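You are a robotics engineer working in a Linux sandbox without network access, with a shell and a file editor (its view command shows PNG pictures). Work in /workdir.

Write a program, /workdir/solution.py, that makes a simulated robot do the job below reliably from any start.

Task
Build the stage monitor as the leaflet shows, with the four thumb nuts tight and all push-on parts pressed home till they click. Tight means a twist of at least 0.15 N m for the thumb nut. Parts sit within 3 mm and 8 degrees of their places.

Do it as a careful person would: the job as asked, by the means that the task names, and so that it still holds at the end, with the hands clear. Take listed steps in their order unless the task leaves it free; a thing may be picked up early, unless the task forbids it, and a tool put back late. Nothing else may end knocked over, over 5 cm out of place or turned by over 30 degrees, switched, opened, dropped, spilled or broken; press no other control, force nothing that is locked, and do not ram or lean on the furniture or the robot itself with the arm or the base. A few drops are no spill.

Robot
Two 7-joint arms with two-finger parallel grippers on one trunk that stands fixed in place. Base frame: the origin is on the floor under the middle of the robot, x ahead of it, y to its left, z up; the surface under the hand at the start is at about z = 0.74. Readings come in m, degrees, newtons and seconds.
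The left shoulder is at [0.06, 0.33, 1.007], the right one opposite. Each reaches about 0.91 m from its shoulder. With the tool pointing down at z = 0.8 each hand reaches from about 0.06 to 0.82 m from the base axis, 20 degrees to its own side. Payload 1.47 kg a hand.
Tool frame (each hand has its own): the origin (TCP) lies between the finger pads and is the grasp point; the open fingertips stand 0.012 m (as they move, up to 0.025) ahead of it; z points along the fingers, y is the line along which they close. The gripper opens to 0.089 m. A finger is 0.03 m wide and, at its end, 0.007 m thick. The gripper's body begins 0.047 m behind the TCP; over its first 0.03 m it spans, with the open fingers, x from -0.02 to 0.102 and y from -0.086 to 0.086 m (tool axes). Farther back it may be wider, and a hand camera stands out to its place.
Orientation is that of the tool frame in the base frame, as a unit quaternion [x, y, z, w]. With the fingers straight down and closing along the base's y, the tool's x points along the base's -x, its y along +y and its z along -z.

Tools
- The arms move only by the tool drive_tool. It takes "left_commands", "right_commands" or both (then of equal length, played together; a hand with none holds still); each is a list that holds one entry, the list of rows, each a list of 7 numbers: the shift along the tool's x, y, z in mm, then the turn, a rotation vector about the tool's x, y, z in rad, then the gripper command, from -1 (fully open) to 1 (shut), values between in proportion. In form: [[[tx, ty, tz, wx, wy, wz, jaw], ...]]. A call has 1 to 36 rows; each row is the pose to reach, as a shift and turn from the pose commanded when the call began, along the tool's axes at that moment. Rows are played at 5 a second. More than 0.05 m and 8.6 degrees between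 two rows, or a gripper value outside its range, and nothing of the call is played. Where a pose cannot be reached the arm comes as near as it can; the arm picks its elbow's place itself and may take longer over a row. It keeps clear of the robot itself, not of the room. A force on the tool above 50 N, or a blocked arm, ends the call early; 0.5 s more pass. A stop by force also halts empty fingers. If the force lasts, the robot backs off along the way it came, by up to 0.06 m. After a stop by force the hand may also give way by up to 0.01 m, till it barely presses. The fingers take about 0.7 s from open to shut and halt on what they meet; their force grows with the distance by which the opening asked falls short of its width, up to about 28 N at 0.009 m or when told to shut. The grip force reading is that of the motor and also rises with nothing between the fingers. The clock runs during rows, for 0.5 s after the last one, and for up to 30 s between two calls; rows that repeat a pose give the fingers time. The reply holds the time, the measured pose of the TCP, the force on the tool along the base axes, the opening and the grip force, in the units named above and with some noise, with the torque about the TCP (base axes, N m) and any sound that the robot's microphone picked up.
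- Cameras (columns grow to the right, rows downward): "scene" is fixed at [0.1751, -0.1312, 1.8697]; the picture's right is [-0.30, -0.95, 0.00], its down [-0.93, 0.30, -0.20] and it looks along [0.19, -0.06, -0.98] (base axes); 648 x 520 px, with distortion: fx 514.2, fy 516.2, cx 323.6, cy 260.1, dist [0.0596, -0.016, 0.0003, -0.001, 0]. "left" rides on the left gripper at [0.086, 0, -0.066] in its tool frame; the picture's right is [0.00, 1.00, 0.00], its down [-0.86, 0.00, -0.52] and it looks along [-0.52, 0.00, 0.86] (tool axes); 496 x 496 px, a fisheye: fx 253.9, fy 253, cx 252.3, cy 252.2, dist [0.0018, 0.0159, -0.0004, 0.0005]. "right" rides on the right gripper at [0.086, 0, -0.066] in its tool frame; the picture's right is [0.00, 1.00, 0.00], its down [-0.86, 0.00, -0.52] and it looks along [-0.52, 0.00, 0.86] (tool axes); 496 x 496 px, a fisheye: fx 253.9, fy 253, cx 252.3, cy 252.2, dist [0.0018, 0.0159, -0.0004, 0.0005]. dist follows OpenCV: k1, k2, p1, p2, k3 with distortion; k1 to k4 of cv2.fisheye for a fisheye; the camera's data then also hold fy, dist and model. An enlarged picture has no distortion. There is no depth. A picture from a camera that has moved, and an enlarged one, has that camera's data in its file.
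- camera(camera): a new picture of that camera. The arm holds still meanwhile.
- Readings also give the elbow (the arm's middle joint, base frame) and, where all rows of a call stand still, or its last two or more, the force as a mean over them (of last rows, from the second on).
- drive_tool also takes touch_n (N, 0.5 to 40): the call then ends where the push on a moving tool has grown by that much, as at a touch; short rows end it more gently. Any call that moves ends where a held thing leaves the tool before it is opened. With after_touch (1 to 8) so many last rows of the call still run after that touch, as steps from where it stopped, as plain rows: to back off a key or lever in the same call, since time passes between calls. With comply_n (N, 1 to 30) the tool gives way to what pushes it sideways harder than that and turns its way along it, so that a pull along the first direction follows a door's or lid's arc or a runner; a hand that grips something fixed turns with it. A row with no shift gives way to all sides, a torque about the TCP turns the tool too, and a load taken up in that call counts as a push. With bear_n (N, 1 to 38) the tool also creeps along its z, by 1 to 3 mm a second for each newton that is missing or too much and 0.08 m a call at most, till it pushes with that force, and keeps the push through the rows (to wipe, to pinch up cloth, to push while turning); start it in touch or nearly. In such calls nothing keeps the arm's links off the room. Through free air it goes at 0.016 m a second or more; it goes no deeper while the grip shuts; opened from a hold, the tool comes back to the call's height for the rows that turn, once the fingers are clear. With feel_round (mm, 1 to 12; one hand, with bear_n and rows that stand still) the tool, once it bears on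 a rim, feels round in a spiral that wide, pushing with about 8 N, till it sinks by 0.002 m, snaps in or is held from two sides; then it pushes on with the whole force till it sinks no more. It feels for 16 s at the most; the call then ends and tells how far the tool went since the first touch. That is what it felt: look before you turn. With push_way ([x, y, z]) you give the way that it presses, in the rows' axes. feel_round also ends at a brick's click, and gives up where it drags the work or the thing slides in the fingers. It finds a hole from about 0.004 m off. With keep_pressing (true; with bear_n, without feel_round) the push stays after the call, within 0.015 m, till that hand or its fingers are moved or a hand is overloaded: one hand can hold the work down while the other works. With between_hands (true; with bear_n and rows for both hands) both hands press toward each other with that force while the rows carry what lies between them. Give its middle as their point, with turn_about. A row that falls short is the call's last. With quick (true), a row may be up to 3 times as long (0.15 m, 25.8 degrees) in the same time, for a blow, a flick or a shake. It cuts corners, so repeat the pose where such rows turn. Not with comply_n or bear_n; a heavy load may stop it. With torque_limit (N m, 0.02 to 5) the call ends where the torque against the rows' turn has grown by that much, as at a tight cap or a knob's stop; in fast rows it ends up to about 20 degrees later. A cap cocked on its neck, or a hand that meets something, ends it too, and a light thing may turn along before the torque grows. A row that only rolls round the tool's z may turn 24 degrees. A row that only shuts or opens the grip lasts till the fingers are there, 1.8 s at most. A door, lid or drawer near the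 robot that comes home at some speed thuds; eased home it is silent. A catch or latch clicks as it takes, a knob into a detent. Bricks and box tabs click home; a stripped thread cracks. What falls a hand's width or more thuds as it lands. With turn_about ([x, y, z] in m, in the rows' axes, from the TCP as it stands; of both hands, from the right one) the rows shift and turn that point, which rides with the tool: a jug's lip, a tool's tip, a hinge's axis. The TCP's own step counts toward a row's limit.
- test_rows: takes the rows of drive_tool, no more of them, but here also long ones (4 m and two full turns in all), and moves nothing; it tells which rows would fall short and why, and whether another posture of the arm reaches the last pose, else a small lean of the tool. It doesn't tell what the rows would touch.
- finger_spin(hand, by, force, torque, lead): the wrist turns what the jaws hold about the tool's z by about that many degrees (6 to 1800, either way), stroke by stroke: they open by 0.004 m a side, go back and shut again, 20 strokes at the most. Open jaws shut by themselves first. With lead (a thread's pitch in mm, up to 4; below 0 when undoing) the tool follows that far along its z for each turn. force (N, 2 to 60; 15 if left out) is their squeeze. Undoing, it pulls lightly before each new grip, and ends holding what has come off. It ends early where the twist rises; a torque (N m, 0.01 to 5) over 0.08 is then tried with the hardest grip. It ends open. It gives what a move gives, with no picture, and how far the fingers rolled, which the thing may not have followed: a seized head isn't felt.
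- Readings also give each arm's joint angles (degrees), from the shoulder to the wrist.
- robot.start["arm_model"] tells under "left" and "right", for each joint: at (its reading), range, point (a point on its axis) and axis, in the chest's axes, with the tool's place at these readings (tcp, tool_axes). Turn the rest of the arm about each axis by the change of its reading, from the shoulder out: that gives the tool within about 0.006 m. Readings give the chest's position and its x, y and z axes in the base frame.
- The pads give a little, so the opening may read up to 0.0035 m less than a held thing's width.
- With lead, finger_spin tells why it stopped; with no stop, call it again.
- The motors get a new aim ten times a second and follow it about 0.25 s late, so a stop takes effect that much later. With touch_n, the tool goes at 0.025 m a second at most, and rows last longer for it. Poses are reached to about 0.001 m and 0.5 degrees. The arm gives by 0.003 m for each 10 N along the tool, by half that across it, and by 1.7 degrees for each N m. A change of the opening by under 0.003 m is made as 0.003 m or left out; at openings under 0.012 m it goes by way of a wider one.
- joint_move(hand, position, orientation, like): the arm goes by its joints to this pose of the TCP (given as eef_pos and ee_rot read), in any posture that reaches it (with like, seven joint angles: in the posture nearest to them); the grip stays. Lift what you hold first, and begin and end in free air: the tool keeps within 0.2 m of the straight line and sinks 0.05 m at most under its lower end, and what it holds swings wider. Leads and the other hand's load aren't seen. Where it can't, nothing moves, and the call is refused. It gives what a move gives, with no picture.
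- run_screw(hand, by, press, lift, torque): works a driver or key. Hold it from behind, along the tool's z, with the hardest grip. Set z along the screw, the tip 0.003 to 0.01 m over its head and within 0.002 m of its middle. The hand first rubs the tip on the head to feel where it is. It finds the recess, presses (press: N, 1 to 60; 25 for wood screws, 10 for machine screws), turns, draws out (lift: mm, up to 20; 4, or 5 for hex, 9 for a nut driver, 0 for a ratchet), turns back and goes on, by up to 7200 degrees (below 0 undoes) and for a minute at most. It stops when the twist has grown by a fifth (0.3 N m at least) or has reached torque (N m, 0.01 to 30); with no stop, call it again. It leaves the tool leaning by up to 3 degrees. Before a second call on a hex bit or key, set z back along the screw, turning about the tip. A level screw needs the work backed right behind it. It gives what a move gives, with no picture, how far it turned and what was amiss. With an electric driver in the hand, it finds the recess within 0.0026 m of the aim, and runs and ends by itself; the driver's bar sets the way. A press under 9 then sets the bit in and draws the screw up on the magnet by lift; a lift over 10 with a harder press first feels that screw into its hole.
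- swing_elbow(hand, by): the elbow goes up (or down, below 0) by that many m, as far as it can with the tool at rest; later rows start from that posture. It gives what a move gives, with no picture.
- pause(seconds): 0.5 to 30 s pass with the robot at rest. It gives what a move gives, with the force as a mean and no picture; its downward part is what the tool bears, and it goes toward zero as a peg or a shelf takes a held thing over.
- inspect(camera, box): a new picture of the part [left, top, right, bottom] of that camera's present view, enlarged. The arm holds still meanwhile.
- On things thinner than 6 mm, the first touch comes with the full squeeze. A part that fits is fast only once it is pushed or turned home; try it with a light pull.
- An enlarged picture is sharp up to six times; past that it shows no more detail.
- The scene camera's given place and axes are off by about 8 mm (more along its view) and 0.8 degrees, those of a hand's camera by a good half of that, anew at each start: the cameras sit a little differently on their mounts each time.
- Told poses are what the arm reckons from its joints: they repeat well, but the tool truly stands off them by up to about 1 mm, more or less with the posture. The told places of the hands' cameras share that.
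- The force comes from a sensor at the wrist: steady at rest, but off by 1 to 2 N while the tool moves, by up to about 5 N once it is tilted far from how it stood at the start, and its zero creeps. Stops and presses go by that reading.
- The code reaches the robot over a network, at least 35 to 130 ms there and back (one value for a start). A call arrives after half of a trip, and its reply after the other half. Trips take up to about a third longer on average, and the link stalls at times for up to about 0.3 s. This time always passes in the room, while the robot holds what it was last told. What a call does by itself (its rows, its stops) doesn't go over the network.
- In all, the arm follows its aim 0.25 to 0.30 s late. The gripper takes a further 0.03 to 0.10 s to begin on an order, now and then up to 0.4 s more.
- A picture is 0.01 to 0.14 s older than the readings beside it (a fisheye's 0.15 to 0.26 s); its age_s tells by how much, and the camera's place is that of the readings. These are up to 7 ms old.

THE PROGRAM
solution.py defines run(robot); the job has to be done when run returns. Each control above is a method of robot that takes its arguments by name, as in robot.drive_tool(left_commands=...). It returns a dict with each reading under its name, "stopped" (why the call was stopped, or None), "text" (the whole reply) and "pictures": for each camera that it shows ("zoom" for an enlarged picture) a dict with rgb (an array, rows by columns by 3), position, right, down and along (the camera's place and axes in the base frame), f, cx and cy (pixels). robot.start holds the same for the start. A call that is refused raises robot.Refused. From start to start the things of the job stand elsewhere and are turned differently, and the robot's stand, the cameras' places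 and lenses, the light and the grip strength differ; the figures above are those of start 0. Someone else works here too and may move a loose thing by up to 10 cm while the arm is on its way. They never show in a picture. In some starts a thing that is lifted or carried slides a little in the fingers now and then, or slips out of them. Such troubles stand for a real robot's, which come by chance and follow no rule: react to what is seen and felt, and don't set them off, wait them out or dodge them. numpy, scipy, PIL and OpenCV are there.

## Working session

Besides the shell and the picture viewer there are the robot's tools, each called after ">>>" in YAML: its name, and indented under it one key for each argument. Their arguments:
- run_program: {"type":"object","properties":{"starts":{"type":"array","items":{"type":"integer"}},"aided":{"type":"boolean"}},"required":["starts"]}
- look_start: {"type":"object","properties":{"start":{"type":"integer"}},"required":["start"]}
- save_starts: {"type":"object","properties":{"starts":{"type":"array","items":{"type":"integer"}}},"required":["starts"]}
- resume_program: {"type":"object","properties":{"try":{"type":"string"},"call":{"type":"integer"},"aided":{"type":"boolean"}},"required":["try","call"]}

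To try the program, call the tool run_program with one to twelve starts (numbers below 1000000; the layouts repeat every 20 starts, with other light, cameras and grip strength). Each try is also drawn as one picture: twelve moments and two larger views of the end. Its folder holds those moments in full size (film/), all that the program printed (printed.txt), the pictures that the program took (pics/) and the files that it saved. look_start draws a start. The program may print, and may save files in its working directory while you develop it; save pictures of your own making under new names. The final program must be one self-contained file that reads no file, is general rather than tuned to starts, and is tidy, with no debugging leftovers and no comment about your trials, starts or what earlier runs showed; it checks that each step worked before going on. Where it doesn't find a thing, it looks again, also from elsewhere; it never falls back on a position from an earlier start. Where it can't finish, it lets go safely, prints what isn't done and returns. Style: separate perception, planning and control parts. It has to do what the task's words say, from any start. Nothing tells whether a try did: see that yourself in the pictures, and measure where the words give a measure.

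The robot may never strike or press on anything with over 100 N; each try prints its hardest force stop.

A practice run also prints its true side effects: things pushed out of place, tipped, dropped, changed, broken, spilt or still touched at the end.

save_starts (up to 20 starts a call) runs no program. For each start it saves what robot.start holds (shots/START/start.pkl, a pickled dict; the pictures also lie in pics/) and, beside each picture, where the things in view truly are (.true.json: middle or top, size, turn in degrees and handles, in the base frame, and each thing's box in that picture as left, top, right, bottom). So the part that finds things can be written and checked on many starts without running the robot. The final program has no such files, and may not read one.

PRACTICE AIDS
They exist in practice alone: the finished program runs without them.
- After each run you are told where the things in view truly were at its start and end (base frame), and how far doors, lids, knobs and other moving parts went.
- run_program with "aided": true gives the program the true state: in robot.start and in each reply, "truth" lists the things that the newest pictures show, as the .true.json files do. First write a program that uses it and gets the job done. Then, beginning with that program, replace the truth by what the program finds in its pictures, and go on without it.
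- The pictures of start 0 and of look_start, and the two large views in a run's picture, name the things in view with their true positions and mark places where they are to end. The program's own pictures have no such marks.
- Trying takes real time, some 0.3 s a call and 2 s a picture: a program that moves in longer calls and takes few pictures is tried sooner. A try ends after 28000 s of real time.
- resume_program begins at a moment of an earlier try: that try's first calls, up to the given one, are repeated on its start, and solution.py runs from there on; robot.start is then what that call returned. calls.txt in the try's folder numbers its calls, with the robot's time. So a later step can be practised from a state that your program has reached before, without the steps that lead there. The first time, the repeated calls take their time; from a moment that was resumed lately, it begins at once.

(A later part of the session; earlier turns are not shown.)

>>> run_program:
  starts: [201,203,205,207,208,210,211,213,215,217,218,219]
  aided: true

```text
start 201: the program ran to its end; ended at 1737 s after 607 calls; force stops 0; side effects: none; picture: runs/026_start201/film.png
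truly, at the start (base frame, m): woofer gasket middle [0.472, 0.137, 0.755], turned -90.0 degrees; yellow-cone woofer middle [0.643, 0.121, 0.782], turned 86.0 degrees; dome tweeter middle [0.637, -0.445, 0.763], turned -90.0 degrees; port tube middle [0.644, -0.549, 0.764], turned -155.0 degrees; port tube middle [0.637, -0.6, 0.774], turned -90.0 degrees; thumb nut middle [0.48, -0.43, 0.751], turned -90.0 degrees; thumb nut middle [0.421, -0.532, 0.751], turned -10.0 degrees; thumb nut middle [0.471, -0.587, 0.751], turned -19.0 degrees; thumb nut middle [0.586, -0.618, 0.751], turned 67.0 degrees; tweeter horn middle [0.56, -0.457, 0.757], turned 31.0 degrees; guard bar middle [0.593, 0.039, 0.771], turned -90.0 degrees; guard bar middle [0.593, -0.003, 0.771], turned -90.0 degrees; rubber bumper middle [0.383, -0.444, 0.753], turned -2.0 degrees; rubber bumper middle [0.438, -0.463, 0.753], turned -178.0 degrees; rubber bumper middle [0.382, -0.554, 0.753], turned -39.0 degrees; rubber bumper middle [0.457, -0.529, 0.753], turned 1.0 degrees
truly, at the end (base frame, m): woofer gasket middle [0.536, -0.143, 0.842], turned -90.0 degrees; yellow-cone woofer middle [0.535, -0.144, 0.836], turned 90.0 degrees; dome tweeter middle [0.637, -0.445, 0.763], turned -90.0 degrees; port tube middle [0.644, -0.549, 0.764], turned -155.0 degrees; port tube middle [0.637, -0.6, 0.774], turned -90.0 degrees; thumb nut middle [0.49, -0.189, 0.854], turned -40.0 degrees; thumb nut middle [0.581, -0.098, 0.854], turned 82.0 degrees; thumb nut middle [0.49, -0.098, 0.854], turned 86.0 degrees; thumb nut middle [0.581, -0.188, 0.854], turned 56.0 degrees; tweeter horn middle [0.56, -0.457, 0.757], turned 31.0 degrees; guard bar middle [0.536, -0.166, 0.852], turned 90.0 degrees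; guard bar middle [0.542, -0.105, 0.85], turned -98.0 degrees; rubber bumper middle [0.383, -0.444, 0.753], turned -2.0 degrees; rubber bumper middle [0.438, -0.463, 0.753], turned -178.0 degrees; rubber bumper middle [0.382, -0.554, 0.753], turned -39.0 degrees; rubber bumper middle [0.457, -0.529, 0.753], turned 1.0 degrees

start 203: the program ran to its end; ended at 1814 s after 636 calls; force stops 0; side effects: none; picture: runs/026_start203/film.png
truly, at the start (base frame, m): woofer gasket middle [0.41, 0.151, 0.755], turned -94.0 degrees; yellow-cone woofer middle [0.561, 0.142, 0.782], turned -94.0 degrees; dome tweeter middle [0.587, -0.445, 0.763], turned -90.0 degrees; port tube middle [0.603, -0.529, 0.764], turned 153.0 degrees; port tube middle [0.587, -0.6, 0.774], turned -90.0 degrees; thumb nut middle [0.43, -0.43, 0.751], turned -90.0 degrees; thumb nut middle [0.43, -0.486, 0.751], turned -90.0 degrees; thumb nut middle [0.457, -0.551, 0.751], turned 100.0 degrees; thumb nut middle [0.43, -0.598, 0.751], turned -90.0 degrees; tweeter horn middle [0.482, -0.456, 0.757], turned -91.0 degrees; guard bar middle [0.524, 0.046, 0.771], turned -94.0 degrees; guard bar middle [0.522, 0.004, 0.771], turned -94.0 degrees; rubber bumper middle [0.455, -0.667, 0.748], turned -13.0 degrees; rubber bumper middle [0.375, -0.472, 0.753], turned -41.0 degrees; rubber bumper middle [0.402, -0.547, 0.753], turned 3.0 degrees; rubber bumper middle [0.357, -0.566, 0.753], turned 10.0 degrees
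truly, at the end (base frame, m): woofer gasket middle [0.492, -0.147, 0.842], turned -90.0 degrees; yellow-cone woofer middle [0.493, -0.147, 0.836], turned -90.0 degrees; dome tweeter middle [0.587, -0.445, 0.763], turned -90.0 degrees; port tube middle [0.603, -0.529, 0.764], turned 153.0 degrees; port tube middle [0.587, -0.6, 0.774], turned -90.0 degrees; thumb nut middle [0.537, -0.192, 0.854], turned -29.0 degrees; thumb nut middle [0.446, -0.192, 0.854], turned -27.0 degrees; thumb nut middle [0.537, -0.101, 0.854], turned -163.0 degrees; thumb nut middle [0.446, -0.102, 0.854], turned -72.0 degrees; tweeter horn middle [0.482, -0.456, 0.757], turned -91.0 degrees; guard bar middle [0.492, -0.17, 0.852], turned -90.0 degrees; guard bar middle [0.535, -0.029, 0.766], turned 86.0 degrees; rubber bumper middle [0.455, -0.667, 0.748], turned -13.0 degrees; rubber bumper middle [0.375, -0.472, 0.753], turned -40.0 degrees; rubber bumper middle [0.402, -0.547, 0.753], turned 4.0 degrees; rubber bumper middle [0.357, -0.566, 0.753], turned 10.0 degrees

start 205: the program ran to its end; ended at 1902 s after 686 calls; force stops 0; side effects: none; picture: runs/026_start205/film.png
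truly, at the start (base frame, m): woofer gasket middle [0.419, 0.087, 0.755], turned -91.0 degrees; yellow-cone woofer middle [0.571, 0.083, 0.782], turned -91.0 degrees; dome tweeter middle [0.587, -0.495, 0.763], turned -90.0 degrees; port tube middle [0.582, -0.557, 0.764], turned 30.0 degrees; port tube middle [0.554, -0.659, 0.764], turned 84.0 degrees; thumb nut middle [0.43, -0.48, 0.751], turned -90.0 degrees; thumb nut middle [0.468, -0.616, 0.751], turned -163.0 degrees; thumb nut middle [0.6, -0.621, 0.751], turned -20.0 degrees; thumb nut middle [0.514, -0.615, 0.751], turned -85.0 degrees; tweeter horn middle [0.505, -0.495, 0.757], turned -90.0 degrees; guard bar middle [0.538, -0.014, 0.771], turned -91.0 degrees; guard bar middle [0.537, -0.056, 0.771], turned -91.0 degrees; rubber bumper middle [0.36, -0.48, 0.753], turned -90.0 degrees; rubber bumper middle [0.37, -0.721, 0.748], turned -48.0 degrees; rubber bumper middle [0.349, -0.597, 0.753], turned -25.0 degrees; rubber bumper middle [0.36, -0.648, 0.753], turned -90.0 degrees
truly, at the end (base frame, m): woofer gasket middle [0.484, -0.197, 0.842], turned -88.0 degrees; yellow-cone woofer middle [0.484, -0.196, 0.836], turned -88.0 degrees; port tube middle [0.582, -0.557, 0.764], turned 30.0 degrees; port tube middle [0.554, -0.659, 0.764], turned 84.0 degrees; thumb nut middle [0.44, -0.243, 0.854], turned -94.0 degrees; thumb nut middle [0.528, -0.15, 0.854], turned -169.0 degrees; thumb nut middle [0.531, -0.24, 0.854], turned 48.0 degrees; thumb nut middle [0.437, -0.152, 0.854], turned 7.0 degrees; tweeter horn middle [0.505, -0.495, 0.757], turned -90.0 degrees; guard bar middle [0.485, -0.219, 0.852], turned -88.0 degrees; guard bar middle [0.483, -0.173, 0.852], turned 92.0 degrees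; rubber bumper middle [0.36, -0.48, 0.753], turned -90.0 degrees; rubber bumper middle [0.37, -0.721, 0.748], turned -48.0 degrees; rubber bumper middle [0.349, -0.597, 0.753], turned -25.0 degrees; rubber bumper middle [0.36, -0.648, 0.753], turned -90.0 degrees; level knob middle [0.427, -0.634, 0.753], turned 144.0 degrees

start 207: the program ran to its end; ended at 1793 s after 578 calls; force stops 0; side effects: none; picture: runs/026_start207/film.png
truly, at the start (base frame, m): woofer gasket middle [0.459, 0.063, 0.755], turned -95.0 degrees; yellow-cone woofer middle [0.61, 0.049, 0.782], turned -95.0 degrees; dome tweeter middle [0.637, -0.545, 0.763], turned -90.0 degrees; port tube middle [0.637, -0.625, 0.774], turned -90.0 degrees; port tube middle [0.663, -0.695, 0.764], turned 86.0 degrees; thumb nut middle [0.446, -0.767, 0.746], turned 42.0 degrees; thumb nut middle [0.396, -0.653, 0.751], turned -132.0 degrees; thumb nut middle [0.591, -0.602, 0.751], turned 172.0 degrees; thumb nut middle [0.596, -0.705, 0.751], turned -114.0 degrees; tweeter horn middle [0.555, -0.545, 0.757], turned -90.0 degrees; guard bar middle [0.57, -0.046, 0.771], turned -95.0 degrees; guard bar middle [0.566, -0.088, 0.771], turned -95.0 degrees; rubber bumper middle [0.41, -0.53, 0.753], turned -90.0 degrees; rubber bumper middle [0.42, -0.582, 0.753], turned -157.0 degrees; rubber bumper middle [0.463, -0.684, 0.753], turned 134.0 degrees; rubber bumper middle [0.519, -0.606, 0.753], turned -171.0 degrees
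truly, at the end (base frame, m): woofer gasket middle [0.54, -0.244, 0.842], turned -90.0 degrees; yellow-cone woofer middle [0.54, -0.243, 0.836], turned -90.0 degrees; dome tweeter middle [0.637, -0.545, 0.763], turned -90.0 degrees; port tube middle [0.637, -0.625, 0.774], turned -90.0 degrees; port tube middle [0.666, -0.695, 0.763], turned 30.0 degrees; thumb nut middle [0.495, -0.289, 0.854], turned 74.0 degrees; thumb nut middle [0.585, -0.198, 0.854], turned -121.0 degrees; thumb nut middle [0.495, -0.198, 0.854], turned 178.0 degrees; thumb nut middle [0.585, -0.289, 0.854], turned -47.0 degrees; tweeter horn middle [0.555, -0.545, 0.757], turned -90.0 degrees; guard bar middle [0.54, -0.266, 0.852], turned -90.0 degrees; rubber bumper middle [0.41, -0.53, 0.753], turned -90.0 degrees; rubber bumper middle [0.42, -0.582, 0.753], turned -157.0 degrees; rubber bumper middle [0.463, -0.684, 0.753], turned 134.0 degrees; rubber bumper middle [0.519, -0.606, 0.753], turned -171.0 degrees; level knob middle [0.555, -0.627, 0.753], turned -90.0 degrees

start 208: the program ran to its end; ended at 1818 s after 618 calls; force stops 0; side effects: none; picture: runs/026_start208/film.png
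truly, at the start (base frame, m): woofer gasket middle [0.353, 0.188, 0.755], turned -89.0 degrees; yellow-cone woofer middle [0.518, 0.217, 0.782], turned 101.0 degrees; dome tweeter middle [0.537, -0.395, 0.763], turned -90.0 degrees; port tube middle [0.537, -0.475, 0.774], turned -90.0 degrees; port tube middle [0.537, -0.55, 0.774], turned -90.0 degrees; thumb nut middle [0.462, -0.62, 0.746], turned -89.0 degrees; thumb nut middle [0.598, -0.537, 0.746], turned 53.0 degrees; thumb nut middle [0.312, -0.57, 0.751], turned -172.0 degrees; thumb nut middle [0.41, -0.54, 0.751], turned 129.0 degrees; tweeter horn middle [0.455, -0.395, 0.757], turned -90.0 degrees; guard bar middle [0.477, 0.093, 0.771], turned -89.0 degrees; guard bar middle [0.478, 0.051, 0.771], turned -89.0 degrees; rubber bumper middle [0.34, -0.386, 0.753], turned -148.0 degrees; rubber bumper middle [0.387, -0.4, 0.753], turned 146.0 degrees; rubber bumper middle [0.484, -0.575, 0.753], turned 93.0 degrees; rubber bumper middle [0.486, -0.46, 0.753], turned 48.0 degrees
truly, at the end (base frame, m): woofer gasket middle [0.439, -0.093, 0.842], turned -90.0 degrees; yellow-cone woofer middle [0.438, -0.094, 0.836], turned 90.0 degrees; dome tweeter middle [0.537, -0.395, 0.763], turned -90.0 degrees; port tube middle [0.537, -0.475, 0.774], turned -90.0 degrees; port tube middle [0.537, -0.55, 0.774], turned -90.0 degrees; thumb nut middle [0.393, -0.14, 0.854], turned -123.0 degrees; thumb nut middle [0.393, -0.049, 0.854], turned 41.0 degrees; thumb nut middle [0.484, -0.139, 0.854], turned -56.0 degrees; thumb nut middle [0.483, -0.048, 0.854], turned 177.0 degrees; tweeter horn middle [0.455, -0.395, 0.757], turned -90.0 degrees; guard bar middle [0.476, 0.172, 0.751], turned 89.0 degrees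; guard bar middle [0.477, 0.172, 0.763], turned 93.0 degrees; rubber bumper middle [0.34, -0.386, 0.753], turned -148.0 degrees; rubber bumper middle [0.387, -0.4, 0.753], turned 146.0 degrees; rubber bumper middle [0.484, -0.575, 0.753], turned 93.0 degrees; rubber bumper middle [0.486, -0.46, 0.753], turned 48.0 degrees

start 210: the program ran to its end; ended at 1720 s after 622 calls; force stops 0; side effects: none; picture: runs/026_start210/film.png
truly, at the start (base frame, m): woofer gasket middle [0.424, 0.152, 0.755], turned -91.0 degrees; yellow-cone woofer middle [0.576, 0.151, 0.782], turned -91.0 degrees; dome tweeter middle [0.587, -0.445, 0.763], turned -90.0 degrees; port tube middle [0.587, -0.525, 0.774], turned -90.0 degrees; port tube middle [0.587, -0.6, 0.774], turned -90.0 degrees; thumb nut middle [0.408, -0.444, 0.751], turned 68.0 degrees; thumb nut middle [0.541, -0.57, 0.751], turned -172.0 degrees; thumb nut middle [0.43, -0.542, 0.751], turned -90.0 degrees; thumb nut middle [0.43, -0.598, 0.751], turned -90.0 degrees; tweeter horn middle [0.495, -0.471, 0.757], turned 0.0 degrees; guard bar middle [0.544, 0.053, 0.771], turned -91.0 degrees; guard bar middle [0.544, 0.011, 0.771], turned -91.0 degrees; rubber bumper middle [0.36, -0.43, 0.753], turned -90.0 degrees; rubber bumper middle [0.543, -0.671, 0.748], turned 135.0 degrees; rubber bumper middle [0.369, -0.526, 0.753], turned 8.0 degrees; rubber bumper middle [0.388, -0.596, 0.753], turned -3.0 degrees
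truly, at the end (base frame, m): woofer gasket middle [0.489, -0.148, 0.842], turned -88.0 degrees; yellow-cone woofer middle [0.489, -0.148, 0.836], turned -88.0 degrees; dome tweeter middle [0.587, -0.445, 0.763], turned -90.0 degrees; port tube middle [0.587, -0.525, 0.774], turned -90.0 degrees; port tube middle [0.587, -0.6, 0.774], turned -90.0 degrees; thumb nut middle [0.446, -0.195, 0.854], turned 76.0 degrees; thumb nut middle [0.536, -0.191, 0.854], turned 179.0 degrees; thumb nut middle [0.533, -0.101, 0.854], turned -96.0 degrees; thumb nut middle [0.442, -0.104, 0.854], turned -100.0 degrees; tweeter horn middle [0.495, -0.471, 0.757], turned 0.0 degrees; guard bar middle [0.49, -0.171, 0.852], turned 92.0 degrees; guard bar middle [0.488, -0.125, 0.852], turned 92.0 degrees; rubber bumper middle [0.543, -0.671, 0.748], turned 135.0 degrees; rubber bumper middle [0.369, -0.526, 0.753], turned 8.0 degrees; rubber bumper middle [0.388, -0.596, 0.753], turned -3.0 degrees; level knob middle [0.505, -0.527, 0.753], turned -90.0 degrees

start 211: the program ran to its end; ended at 1675 s after 583 calls; force stops 0; side effects: none; picture: runs/026_start211/film.png
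truly, at the start (base frame, m): woofer gasket middle [0.349, 0.21, 0.755], turned -96.0 degrees; yellow-cone woofer middle [0.5, 0.195, 0.782], turned -96.0 degrees; dome tweeter middle [0.537, -0.395, 0.763], turned -90.0 degrees; port tube middle [0.544, -0.49, 0.764], turned 5.0 degrees; port tube middle [0.537, -0.55, 0.774], turned -90.0 degrees; thumb nut middle [0.285, -0.431, 0.751], turned -80.0 degrees; thumb nut middle [0.386, -0.505, 0.751], turned -118.0 degrees; thumb nut middle [0.333, -0.532, 0.751], turned -57.0 degrees; thumb nut middle [0.488, -0.498, 0.751], turned 123.0 degrees; tweeter horn middle [0.386, -0.406, 0.757], turned 21.0 degrees; guard bar middle [0.46, 0.101, 0.771], turned -96.0 degrees; guard bar middle [0.456, 0.059, 0.771], turned -96.0 degrees; rubber bumper middle [0.305, -0.39, 0.753], turned 90.0 degrees; rubber bumper middle [0.337, -0.616, 0.748], turned -87.0 degrees; rubber bumper middle [0.331, -0.474, 0.753], turned 73.0 degrees; rubber bumper middle [0.433, -0.504, 0.753], turned -21.0 degrees
truly, at the end (base frame, m): woofer gasket middle [0.437, -0.095, 0.842], turned -90.0 degrees; yellow-cone woofer middle [0.438, -0.094, 0.836], turned -90.0 degrees; dome tweeter middle [0.537, -0.395, 0.763], turned -90.0 degrees; port tube middle [0.547, -0.511, 0.764], turned -76.0 degrees; port tube middle [0.537, -0.55, 0.774], turned -90.0 degrees; thumb nut middle [0.483, -0.139, 0.854], turned -94.0 degrees; thumb nut middle [0.393, -0.14, 0.854], turned -115.0 degrees; thumb nut middle [0.483, -0.049, 0.854], turned -53.0 degrees; thumb nut middle [0.392, -0.049, 0.854], turned -129.0 degrees; tweeter horn middle [0.386, -0.406, 0.757], turned 21.0 degrees; guard bar middle [0.441, -0.099, 0.849], turned -96.0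 degrees; guard bar middle [0.495, 0.077, 0.762], turned -6.0 degrees; rubber bumper middle [0.305, -0.39, 0.753], turned 90.0 degrees; rubber bumper middle [0.337, -0.616, 0.748], turned -87.0 degrees; rubber bumper middle [0.331, -0.474, 0.753], turned 73.0 degrees; rubber bumper middle [0.433, -0.504, 0.753], turned -21.0 degrees

start 213: the program ran to its end; ended at 1694 s after 606 calls; force stops 0; side effects: none; picture: runs/026_start213/film.png
truly, at the start (base frame, m): woofer gasket middle [0.367, 0.05, 0.755], turned -94.0 degrees; yellow-cone woofer middle [0.55, 0.046, 0.782], turned -172.0 degrees; dome tweeter middle [0.537, -0.545, 0.763], turned -90.0 degrees; port tube middle [0.534, -0.648, 0.763], turned -163.0 degrees; port tube middle [0.546, -0.712, 0.764], turned -82.0 degrees; thumb nut middle [0.37, -0.528, 0.751], turned -104.0 degrees; thumb nut middle [0.363, -0.596, 0.751], turned -88.0 degrees; thumb nut middle [0.419, -0.643, 0.751], turned 176.0 degrees; thumb nut middle [0.285, -0.719, 0.751], turned -83.0 degrees; tweeter horn middle [0.454, -0.567, 0.757], turned -105.0 degrees; guard bar middle [0.481, -0.057, 0.771], turned -94.0 degrees; guard bar middle [0.477, -0.098, 0.771], turned -94.0 degrees; rubber bumper middle [0.31, -0.53, 0.753], turned -90.0 degrees; rubber bumper middle [0.319, -0.772, 0.748], turned -60.0 degrees; rubber bumper middle [0.31, -0.642, 0.753], turned -90.0 degrees; rubber bumper middle [0.377, -0.658, 0.753], turned 161.0 degrees
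truly, at the end (base frame, m): woofer gasket middle [0.435, -0.246, 0.842], turned -89.0 degrees; yellow-cone woofer middle [0.437, -0.246, 0.836], turned -179.0 degrees; dome tweeter middle [0.537, -0.545, 0.763], turned -90.0 degrees; port tube middle [0.534, -0.648, 0.763], turned -163.0 degrees; port tube middle [0.546, -0.712, 0.763], turned -82.0 degrees; thumb nut middle [0.392, -0.292, 0.854], turned -41.0 degrees; thumb nut middle [0.39, -0.202, 0.854], turned -98.0 degrees; thumb nut middle [0.481, -0.2, 0.854], turned -85.0 degrees; thumb nut middle [0.482, -0.291, 0.854], turned -93.0 degrees; tweeter horn middle [0.454, -0.567, 0.757], turned -105.0 degrees; guard bar middle [0.437, -0.269, 0.852], turned -89.0 degrees; guard bar middle [0.436, -0.223, 0.852], turned -89.0 degrees; rubber bumper middle [0.31, -0.53, 0.753], turned -90.0 degrees; rubber bumper middle [0.319, -0.772, 0.748], turned -60.0 degrees; rubber bumper middle [0.31, -0.642, 0.753], turned -90.0 degrees; rubber bumper middle [0.377, -0.658, 0.753], turned 161.0 degrees

start 215: the program ran to its end; ended at 1867 s after 696 calls; force stops 0; side effects: none; picture: runs/026_start215/film.png
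truly, at the start (base frame, m): woofer gasket middle [0.343, 0.06, 0.755], turned -94.0 degrees; yellow-cone woofer middle [0.495, 0.048, 0.782], turned -94.0 degrees; dome tweeter middle [0.537, -0.545, 0.763], turned -90.0 degrees; port tube middle [0.639, -0.735, 0.759], turned -18.0 degrees; port tube middle [0.496, -0.721, 0.767], turned 93.0 degrees; thumb nut middle [0.367, -0.536, 0.751], turned 143.0 degrees; thumb nut middle [0.414, -0.724, 0.751], turned -23.0 degrees; thumb nut middle [0.398, -0.669, 0.751], turned -103.0 degrees; thumb nut middle [0.347, -0.711, 0.751], turned -69.0 degrees; tweeter horn middle [0.455, -0.545, 0.757], turned -90.0 degrees; guard bar middle [0.456, -0.047, 0.771], turned -94.0 degrees; guard bar middle [0.453, -0.089, 0.771], turned -94.0 degrees; rubber bumper middle [0.301, -0.56, 0.753], turned 160.0 degrees; rubber bumper middle [0.344, -0.579, 0.753], turned -25.0 degrees; rubber bumper middle [0.342, -0.65, 0.753], turned -152.0 degrees; rubber bumper middle [0.41, -0.614, 0.753], turned -112.0 degrees
truly, at the end (base frame, m): woofer gasket middle [0.431, -0.238, 0.842], turned -90.0 degrees; yellow-cone woofer middle [0.432, -0.238, 0.836], turned -90.0 degrees; dome tweeter middle [0.537, -0.545, 0.763], turned -90.0 degrees; port tube middle [0.639, -0.735, 0.759], turned -18.0 degrees; port tube middle [0.496, -0.721, 0.767], turned 93.0 degrees; thumb nut middle [0.477, -0.193, 0.854], turned -144.0 degrees; thumb nut middle [0.477, -0.284, 0.854], turned 71.0 degrees; thumb nut middle [0.387, -0.284, 0.854], turned -29.0 degrees; thumb nut middle [0.387, -0.193, 0.854], turned 70.0 degrees; tweeter horn middle [0.455, -0.545, 0.757], turned -90.0 degrees; guard bar middle [0.432, -0.261, 0.852], turned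 90.0 degrees; guard bar middle [0.433, -0.123, 0.756], turned 86.0 degrees; rubber bumper middle [0.301, -0.56, 0.753], turned 160.0 degrees; rubber bumper middle [0.344, -0.579, 0.753], turned -25.0 degrees; rubber bumper middle [0.342, -0.65, 0.753], turned -152.0 degrees; rubber bumper middle [0.41, -0.614, 0.753], turned -112.0 degrees

start 217: the program ran to its end; ended at 1861 s after 684 calls; force stops 0; side effects: none; picture: runs/026_start217/film.png
truly, at the start (base frame, m): woofer gasket middle [0.449, 0.101, 0.755], turned -90.0 degrees; yellow-cone woofer middle [0.603, 0.133, 0.782], turned -106.0 degrees; dome tweeter middle [0.637, -0.495, 0.763], turned -90.0 degrees; port tube middle [0.637, -0.575, 0.774], turned -90.0 degrees; port tube middle [0.652, -0.646, 0.764], turned 103.0 degrees; thumb nut middle [0.438, -0.493, 0.751], turned -41.0 degrees; thumb nut middle [0.515, -0.574, 0.751], turned 13.0 degrees; thumb nut middle [0.483, -0.656, 0.751], turned -88.0 degrees; thumb nut middle [0.6, -0.644, 0.751], turned -69.0 degrees; tweeter horn middle [0.555, -0.495, 0.757], turned -90.0 degrees; guard bar middle [0.57, 0.003, 0.771], turned -90.0 degrees; guard bar middle [0.57, -0.039, 0.771], turned -90.0 degrees; rubber bumper middle [0.466, -0.712, 0.748], turned 66.0 degrees; rubber bumper middle [0.387, -0.495, 0.753], turned -30.0 degrees; rubber bumper middle [0.393, -0.565, 0.753], turned -135.0 degrees; rubber bumper middle [0.41, -0.648, 0.753], turned -90.0 degrees
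truly, at the end (base frame, m): woofer gasket middle [0.537, -0.195, 0.842], turned -90.0 degrees; yellow-cone woofer middle [0.538, -0.194, 0.836], turned -90.0 degrees; dome tweeter middle [0.637, -0.495, 0.763], turned -90.0 degrees; port tube middle [0.637, -0.575, 0.774], turned -90.0 degrees; port tube middle [0.627, -0.65, 0.763], turned -177.0 degrees; thumb nut middle [0.493, -0.24, 0.854], turned -50.0 degrees; thumb nut middle [0.583, -0.15, 0.854], turned 10.0 degrees; thumb nut middle [0.493, -0.149, 0.854], turned -25.0 degrees; thumb nut middle [0.583, -0.24, 0.854], turned -4.0 degrees; tweeter horn middle [0.555, -0.495, 0.757], turned -90.0 degrees; guard bar middle [0.538, -0.172, 0.852], turned -90.0 degrees; guard bar middle [0.538, -0.218, 0.852], turned 90.0 degrees; rubber bumper middle [0.466, -0.712, 0.748], turned 66.0 degrees; rubber bumper middle [0.387, -0.495, 0.753], turned -30.0 degrees; rubber bumper middle [0.393, -0.565, 0.753], turned -135.0 degrees; rubber bumper middle [0.41, -0.648, 0.753], turned -90.0 degrees

start 218: the program ran to its end; ended at 1800 s after 575 calls; force stops 0; side effects: none; picture: runs/026_start218/film.png
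truly, at the start (base frame, m): woofer gasket middle [0.393, 0.082, 0.755], turned -90.0 degrees; yellow-cone woofer middle [0.563, 0.091, 0.782], turned 44.0 degrees; dome tweeter middle [0.587, -0.495, 0.763], turned -90.0 degrees; port tube middle [0.597, -0.555, 0.764], turned 142.0 degrees; port tube middle [0.563, -0.642, 0.764], turned 10.0 degrees; thumb nut middle [0.427, -0.522, 0.751], turned -50.0 degrees; thumb nut middle [0.647, -0.638, 0.746], turned -172.0 degrees; thumb nut middle [0.398, -0.58, 0.751], turned 38.0 degrees; thumb nut middle [0.459, -0.638, 0.751], turned -117.0 degrees; tweeter horn middle [0.505, -0.495, 0.757], turned -90.0 degrees; guard bar middle [0.514, -0.015, 0.771], turned -90.0 degrees; guard bar middle [0.515, -0.057, 0.771], turned -90.0 degrees; rubber bumper middle [0.383, -0.478, 0.753], turned -130.0 degrees; rubber bumper middle [0.339, -0.514, 0.753], turned -65.0 degrees; rubber bumper middle [0.331, -0.595, 0.753], turned -161.0 degrees; rubber bumper middle [0.61, -0.648, 0.753], turned -1.0 degrees
truly, at the end (base frame, m): woofer gasket middle [0.488, -0.194, 0.842], turned -90.0 degrees; yellow-cone woofer middle [0.489, -0.193, 0.836], turned 1.0 degrees; dome tweeter middle [0.587, -0.495, 0.763], turned -90.0 degrees; port tube middle [0.597, -0.555, 0.764], turned 142.0 degrees; port tube middle [0.563, -0.642, 0.764], turned 10.0 degrees; thumb nut middle [0.443, -0.239, 0.854], turned 15.0 degrees; thumb nut middle [0.534, -0.238, 0.854], turned -167.0 degrees; thumb nut middle [0.533, -0.148, 0.854], turned 36.0 degrees; thumb nut middle [0.443, -0.148, 0.854], turned -8.0 degrees; tweeter horn middle [0.505, -0.495, 0.757], turned -90.0 degrees; guard bar middle [0.486, -0.197, 0.85], turned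 -86.0 degrees; guard bar middle [0.513, -0.087, 0.767], turned -90.0 degrees; rubber bumper middle [0.383, -0.478, 0.753], turned -130.0 degrees; rubber bumper middle [0.339, -0.514, 0.753], turned -65.0 degrees; rubber bumper middle [0.331, -0.595, 0.753], turned -161.0 degrees; rubber bumper middle [0.61, -0.648, 0.753], turned -1.0 degrees

start 219: the program ran to its end; ended at 1557 s after 550 calls; force stops 0; side effects: none; picture: runs/026_start219/film.png
truly, at the start (base frame, m): woofer gasket middle [0.399, 0.147, 0.755], turned -88.0 degrees; yellow-cone woofer middle [0.55, 0.151, 0.782], turned -88.0 degrees; dome tweeter middle [0.587, -0.445, 0.763], turned -90.0 degrees; port tube middle [0.581, -0.505, 0.764], turned 166.0 degrees; port tube middle [0.587, -0.6, 0.774], turned -90.0 degrees; thumb nut middle [0.359, -0.474, 0.751], turned 154.0 degrees; thumb nut middle [0.43, -0.486, 0.751], turned -90.0 degrees; thumb nut middle [0.468, -0.503, 0.751], turned -122.0 degrees; thumb nut middle [0.541, -0.534, 0.751], turned -103.0 degrees; tweeter horn middle [0.505, -0.445, 0.757], turned -90.0 degrees; guard bar middle [0.522, 0.052, 0.771], turned -88.0 degrees; guard bar middle [0.523, 0.01, 0.771], turned -88.0 degrees; rubber bumper middle [0.34, -0.658, 0.748], turned -130.0 degrees; rubber bumper middle [0.516, -0.667, 0.748], turned -8.0 degrees; rubber bumper middle [0.36, -0.542, 0.753], turned -90.0 degrees; rubber bumper middle [0.36, -0.598, 0.753], turned -90.0 degrees
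truly, at the end (base frame, m): woofer gasket middle [0.488, -0.143, 0.842], turned -89.0 degrees; yellow-cone woofer middle [0.488, -0.142, 0.836], turned -89.0 degrees; dome tweeter middle [0.587, -0.445, 0.763], turned -90.0 degrees; port tube middle [0.581, -0.505, 0.764], turned 166.0 degrees; port tube middle [0.587, -0.6, 0.774], turned -90.0 degrees; thumb nut middle [0.442, -0.097, 0.854], turned 139.0 degrees; thumb nut middle [0.442, -0.187, 0.854], turned -16.0 degrees; thumb nut middle [0.532, -0.096, 0.854], turned -34.0 degrees; thumb nut middle [0.533, -0.187, 0.854], turned -37.0 degrees; tweeter horn middle [0.505, -0.445, 0.757], turned -90.0 degrees; guard bar middle [0.487, -0.119, 0.852], turned -90.0 degrees; guard bar middle [0.488, -0.165, 0.852], turned -90.0 degrees; rubber bumper middle [0.34, -0.658, 0.748], turned -130.0 degrees; rubber bumper middle [0.516, -0.667, 0.748], turned -8.0 degrees; rubber bumper middle [0.36, -0.542, 0.753], turned -90.0 degrees; rubber bumper middle [0.36, -0.598, 0.753], turned -90.0 degrees
```

```bash
cd /workdir; cat > /tmp/s.sh <<'E'
for s in "$@"; do echo "--- $s"; grep -a '^# ' runs/${RUN}_start$s/log.txt | awk '/==== guard bar/{f=1} f' | grep -a 'DROPPED\|study\|PICK\|>>\|STEP\|ALL ROUND\|BUG\|OUT OF\|SETDOWN\|wall' | grep -av 'on purpose' | sed 's/guard bar //g; s/^# //' | cut -c1-150; done
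E
RUN=026 bash /tmp/s.sh 201 203 205 207 208 210
```

```text
--- 201
PICK l [593 39 771] t0 c1.2(g0.2 p0.0 u0.9) gap20 h-0/0 t0/0 lift0.0
DROPPED [564 -63 889] t0 s1.00 row 5 y 167 gap 0.0
study [542 -39 763] t180 s0.60 [449, 453, 460] -> [549 -35 759] t133 s0.77 | ['[536 -40 763] t1 s0.56'] 18.7s
PICK l [593 -3 771] t0 c2.6(g0.8 p0.5 u1.2) gap20 h-0/0 t0/0 lift0.0
DROPPED [541 -147 900] t0 s1.00 row 8 y 72 gap 0.0
study [779 -186 757] t134 s0.68 [501, 505, 509] -> [798 -207 760] t129 s0.55 | ['[801 -200 759] t122 s0.52'] 21.7s
PICK l [549 -35 759] t133 c8.3(g1.0 p3.3 u3.6) gap22 h90/-78 t3/42 lift5.0
SETDOWN [597.7 97.2 752.9]
study [593 122 751] t94 s0.66 [541, 545, 549] -> [593 121 752] t95 s0.69 | ['[591 121 759] t108 s0.49'] 16.0s
PICK l [593 121 752] t95 c0.0(g1.1 p0.0 u0.0) gap20 h-168/0 t0/45 lift0.0
STEP OK 544
OUT OF TIME
>> Not done: the port tube at (-62, -82) mm on the cabinet is not fitted.
>> Not done: the port tube at (62, -82) mm on the cabinet is not fitted.
>> Not done: the tweeter at (0, -60) mm on the cabinet is not fitted.
>> Not done: the horn at (0, -60) mm on the cabinet is not fitted.
>> Not done: the at (0, 85) mm on the cabinet is not fitted.
>> Not done: the fuse at (-66, -14) mm on the cabinet is not fitted.
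>> Not done: the level knob at (0, -124) mm on the cabinet is not fitted.
>> Not done: the bumper at (-79, -134) mm on the cabinet is not fitted.
>> Not done: the bumper at (79, -134) mm on the cabinet is not fitted.
>> Not done: the bumper at (79, 134) mm on the cabinet is not fitted.
>> Not done: the bumper at (-79, 134) mm on the cabinet is not fitted.
wall 3817 sim 1737 calls 607
--- 203
PICK l [523 4 771] t0 c0.7(g0.2 p0.0 u0.4) gap20 h-3/0 t0/0 lift0.0
DROPPED [507 -82 899] t1 s1.00 row 5 y 134 gap 0.0
study [391 -251 763] t0 s0.72 [387, 397, 401] -> [401 -263 759] t174 s0.58 | ['[401 -247 766] t6 s0.34'] 15.8s
study [538 -33 751] t94 s0.59 [407, 411, 415] -> [536 -34 760] t95 s0.57 | ['[536 -33 753] t67 s0.51'] 18.4s
PICK l [526 46 771] t0 c1.4(g0.2 p0.3 u0.8) gap20 h-3/0 t0/0 lift0.0
DROPPED [507 -71 892] t0 s1.00 row 6 y 163 gap 0.0
study [392 -253 763] t0 s0.72 [462, 472, 476] -> [401 -278 760] t175 s0.57 | ['[401 -263 760] t174 s0.56'] 17.0s
study [510 -14 756] t72 s0.55 [482, 486, 490] -> [509 -16 765] t89 s0.68 | ['[509 -15 759] t70 s0.52'] 20.4s
study [491 -337 857] t130 s0.35 [541, 545, 549] -> [505 -363 876] t3 s0.25 | ['[505 -358 858] t38 s0.26'] 14.2s
ALL ROUND
study [647 -74 751] t111 s0.43 [567, 571, 575] -> [656 -59 762] t21 s0.26 | ['[646 -59 764] t40 s0.25'] 8.6s
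>> guard bar: out of time
PICK l [509 -16 765] t89 c0.0(g0.0 p3.5 u0.0) gap20 h168/0 t0/45 lift0.0
STEP OK 688
OUT OF TIME
>> Not done: the port tube at (-62, -82) mm on the cabinet is not fitted.
>> Not done: the port tube at (62, -82) mm on the cabinet is not fitted.
>> Not done: the tweeter at (0, -60) mm on the cabinet is not fitted.
>> Not done: the horn at (0, -60) mm on the cabinet is not fitted.
>> Not done: the at (0, 85) mm on the cabinet is not fitted.
>> Not done: the fuse at (-66, -14) mm on the cabinet is not fitted.
>> Not done: the level knob at (0, -124) mm on the cabinet is not fitted.
>> Not done: the bumper at (-79, -134) mm on the cabinet is not fitted.
>> Not done: the bumper at (79, -134) mm on the cabinet is not fitted.
>> Not done: the bumper at (79, 134) mm on the cabinet is not fitted.
>> Not done: the bumper at (-79, 134) mm on the cabinet is not fitted.
wall 4044 sim 1813 calls 636
--- 205
PICK l [537 -13 771] t0 c1.7(g0.2 p0.0 u1.4) gap20 h179/-178 t0/0 lift0.0
DROPPED [520 -82 865] t0 s1.00 row 4 y 192 gap 0.0
PICK l [536 -55 771] t0 c2.7(g1.0 p0.3 u1.2) gap16 h179/-178 t0/0 lift0.0
DROPPED [495 -187 900] t0 s1.00 row 8 y 89 gap 0.0
study [497 -40 756] t73 s0.56 [486, 490, 494] -> [495 -43 761] t85 s0.77 | ['[494 -43 768] t103 s0.50'] 18.7s
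PICK l [495 -43 761] t85 c0.0(g0.8 p0.0 u0.0) gap20 h-152/0 t0/45 lift0.0
STEP OK 367
>> guard bar: no hand can get a grip on it
study [508 -146 851] t71 s0.56 [575, 579, 583] -> [505 -144 857] t89 s0.69 | ['[504 -146 863] t62 s0.46'] 17.4s
PICK r [505 -144 857] t89 c4.5(g1.6 p2.6 u0.2) gap22 h-105/-90 t8/6 lift0.0
SETDOWN [539.0 90.2 752.9]
study [540 68 751] t95 s0.78 [619, 623, 627] -> [539 67 753] t87 s0.78 | ['[538 67 761] t91 s0.58'] 14.7s
PICK l [539 67 753] t87 c0.0(g0.0 p0.0 u0.0) gap20 h-0/0 t0/45 lift0.0
STEP OK 326
>> Not done: the port tube at (-62, -82) mm on the cabinet is not fitted.
>> Not done: the port tube at (62, -82) mm on the cabinet is not fitted.
>> Not done: the tweeter at (0, -60) mm on the cabinet is not fitted.
>> Not done: the horn at (0, -60) mm on the cabinet is not fitted.
>> Not done: the fuse at (-66, -14) mm on the cabinet is not fitted.
>> Not done: the level knob at (0, -124) mm on the cabinet is not fitted.
>> Not done: the bumper at (-79, -134) mm on the cabinet is not fitted.
>> Not done: the bumper at (79, -134) mm on the cabinet is not fitted.
>> Not done: the bumper at (79, 134) mm on the cabinet is not fitted.
>> Not done: the bumper at (-79, 134) mm on the cabinet is not fitted.
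wall 4022 sim 1902 calls 686
--- 207
PICK r [566 -88 771] t0 c2.6(g0.2 p2.0 u0.3) gap20 h-5/-0 t0/0 lift0.0
DROPPED [556 -148 884] t0 s1.00 row 3 y 181 gap 0.0
study [436 -278 763] t180 s0.62 [383, 387, 391] -> [437 -298 759] t2 s0.34 | ['[438 -254 765] t1 s0.33'] 16.1s
study [606 -219 851] t69 s0.43 [395, 399, 403] -> [624 -197 882] t8 s0.26 | ['[588 -217 872] t2 s0.24'] 18.4s
study [686 14 761] t136 s0.36 [407, 411, 415] -> [680 19 775] t2 s0.34 | ['[682 41 775] t2 s0.33'] 18.2s
study [684 -42 757] t136 s0.36 [419, 423, 427] -> [692 -17 787] t1 s0.31 | ['[692 -19 776] t1 s0.29'] 16.6s
study [577 -140 763] t180 s0.85 [445, 449, 453] -> [577 -140 762] t180 s0.49 | ['[568 -134 775] t4 s0.36'] 18.6s
ALL ROUND
study [688 2 756] t134 s0.38 [487, 491, 495] -> [694 17 774] t2 s0.30 | ['[693 -2 786] t1 s0.29'] 18.2s
study [633 -120 751] t94 s0.37 [523, 527, 531] -> [650 -117 767] t4 s0.19 | ['[647 -130 786] t4 s0.19'] 13.1s
>> guard bar: out of time
PICK l [570 -46 771] t0 c4.8(g2.9 p0.1 u1.6) gap20 h175/180 t25/25 lift3.4
STEP OK 724
OUT OF TIME
>> Not done: the port tube at (-62, -82) mm on the cabinet is not fitted.
>> Not done: the port tube at (62, -82) mm on the cabinet is not fitted.
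>> Not done: the tweeter at (0, -60) mm on the cabinet is not fitted.
>> Not done: the horn at (0, -60) mm on the cabinet is not fitted.
>> Not done: the at (0, 85) mm on the cabinet is not fitted.
>> Not done: the fuse at (-66, -14) mm on the cabinet is not fitted.
>> Not done: the level knob at (0, -124) mm on the cabinet is not fitted.
>> Not done: the bumper at (-79, -134) mm on the cabinet is not fitted.
>> Not done: the bumper at (79, -134) mm on the cabinet is not fitted.
>> Not done: the bumper at (79, 134) mm on the cabinet is not fitted.
>> Not done: the bumper at (-79, 134) mm on the cabinet is not fitted.
wall 3963 sim 1793 calls 578
--- 208
PICK l [477 94 771] t0 c0.6(g0.2 p0.0 u0.3) gap20 h1/0 t0/0 lift0.0
DROPPED [443 -95 899] t1 s1.00 row 9 y 89 gap 0.0
study [444 -48 851] t70 s0.68 [427, 431, 435] -> [444 -48 850] t76 s0.79 | ['[443 -49 857] t79 s0.57'] 18.1s
PICK l [477 52 771] t0 c1.1(g0.2 p0.3 u0.5) gap20 h1/0 t0/0 lift0.0
DROPPED [464 -5 885] t0 s1.00 row 3 y 171 gap 0.0
study [653 -205 757] t136 s0.71 [480, 490, 494] -> [666 -191 770] t20 s0.50 | ['[662 -231 773] t20 s0.49'] 16.4s
study [481 16 763] t180 s0.57 [500, 504, 508] -> [470 27 765] t36 s0.55 | ['[470 21 770] t39 s0.52'] 18.8s
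study [508 -73 851] t68 s0.49 [512, 516, 520] -> [523 -98 880] t161 s0.29 | ['[509 -101 868] t3 s0.20'] 18.8s
study [509 -73 851] t68 s0.49 [524, 528, 532] -> [535 -104 882] t22 s0.23 | ['[509 -101 868] t4 s0.21'] 19.0s
study [470 22 751] t68 s0.46 [536, 540, 544] -> [469 27 764] t38 s0.57 | ['[470 21 770] t40 s0.57'] 21.0s
study [476 6 763] t0 s0.68 [567, 571, 578] -> [470 19 769] t44 s0.79 | ['[470 21 776] t44 s0.63'] 15.3s
PICK l [444 -48 850] t76 c6.1(g3.0 p3.0 u0.1) gap22 h-90/-90 t12/30 lift0.1
SETDOWN [475.8 195.3 752.9]
>> guard bar: out of time
PICK l [470 19 769] t44 c3.8(g1.4 p1.1 u1.2) gap22 h93/104 t12/38 lift5.4
SETDOWN [470.3 194.6 752.9]
>> guard bar: it is nowhere to be seen
>> guard bar: it is nowhere to be seen
>> guard bar: it is nowhere to be seen
>> guard bar: it is nowhere to be seen
>> guard bar: it is nowhere to be seen
>> guard bar: it is nowhere to be seen
>> guard bar: it is nowhere to be seen
STEP FAILED 629
>> Not done: the port tube at (-62, -82) mm on the cabinet is not fitted.
>> Not done: the port tube at (62, -82) mm on the cabinet is not fitted.
>> Not done: the tweeter at (0, -60) mm on the cabinet is not fitted.
>> Not done: the horn at (0, -60) mm on the cabinet is not fitted.
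>> Not done: the at (0, 39) mm on the cabinet is not fitted.
>> Not done: the at (0, 85) mm on the cabinet is not fitted.
>> Not done: the fuse at (-66, -14) mm on the cabinet is not fitted.
>> Not done: the level knob at (0, -124) mm on the cabinet is not fitted.
>> Not done: the bumper at (-79, -134) mm on the cabinet is not fitted.
>> Not done: the bumper at (79, -134) mm on the cabinet is not fitted.
>> Not done: the bumper at (79, 134) mm on the cabinet is not fitted.
>> Not done: the bumper at (-79, 134) mm on the cabinet is not fitted.
wall 3995 sim 1818 calls 618
--- 210
PICK l [544 10 771] t0 c0.6(g0.2 p0.0 u0.4) gap20 h179/-180 t0/0 lift0.0
DROPPED [527 -47 881] t0 s1.00 row 3 y 185 gap 0.0
study [515 -50 763] t0 s0.65 [403, 407, 414] -> [524 -42 762] t179 s0.80 | ['[523 -35 783] t8 s0.47'] 18.4s
PICK l [545 52 771] t0 c1.2(g0.8 p0.0 u0.4) gap20 h-1/0 t0/0 lift0.0
DROPPED [494 -142 900] t0 s1.00 row 9 y 73 gap 0.0
study [487 -105 851] t71 s0.61 [456, 460, 464] -> [487 -104 850] t75 s0.75 | ['[485 -107 855] t58 s0.48'] 19.5s
PICK l [487 -104 850] t75 c0.0(g2.3 p3.9 u0.0) gap16 h-2/0 t0/45 lift0.0
STEP OK 360
PICK l [524 -42 762] t179 c2.5(g1.4 p1.0 u0.0) gap22 h87/88 t13/23 lift0.0
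SETDOWN [545.3 119.3 783.5]
study [545 121 751] t96 s0.69 [555, 559, 563] -> [545 120 753] t78 s0.64 | ['[544 122 762] t120 s0.56'] 18.1s
PICK l [545 120 753] t78 c0.0(g0.0 p0.8 u0.0) gap20 h179/0 t0/45 lift0.0
STEP OK 227
>> Not done: the port tube at (-62, -82) mm on the cabinet is not fitted.
>> Not done: the port tube at (62, -82) mm on the cabinet is not fitted.
>> Not done: the tweeter at (0, -60) mm on the cabinet is not fitted.
>> Not done: the horn at (0, -60) mm on the cabinet is not fitted.
>> Not done: the fuse at (-66, -14) mm on the cabinet is not fitted.
>> Not done: the level knob at (0, -124) mm on the cabinet is not fitted.
>> Not done: the bumper at (-79, -134) mm on the cabinet is not fitted.
>> Not done: the bumper at (79, -134) mm on the cabinet is not fitted.
>> Not done: the bumper at (79, 134) mm on the cabinet is not fitted.
>> Not done: the bumper at (-79, 134) mm on the cabinet is not fitted.
wall 3529 sim 1719 calls 622
```

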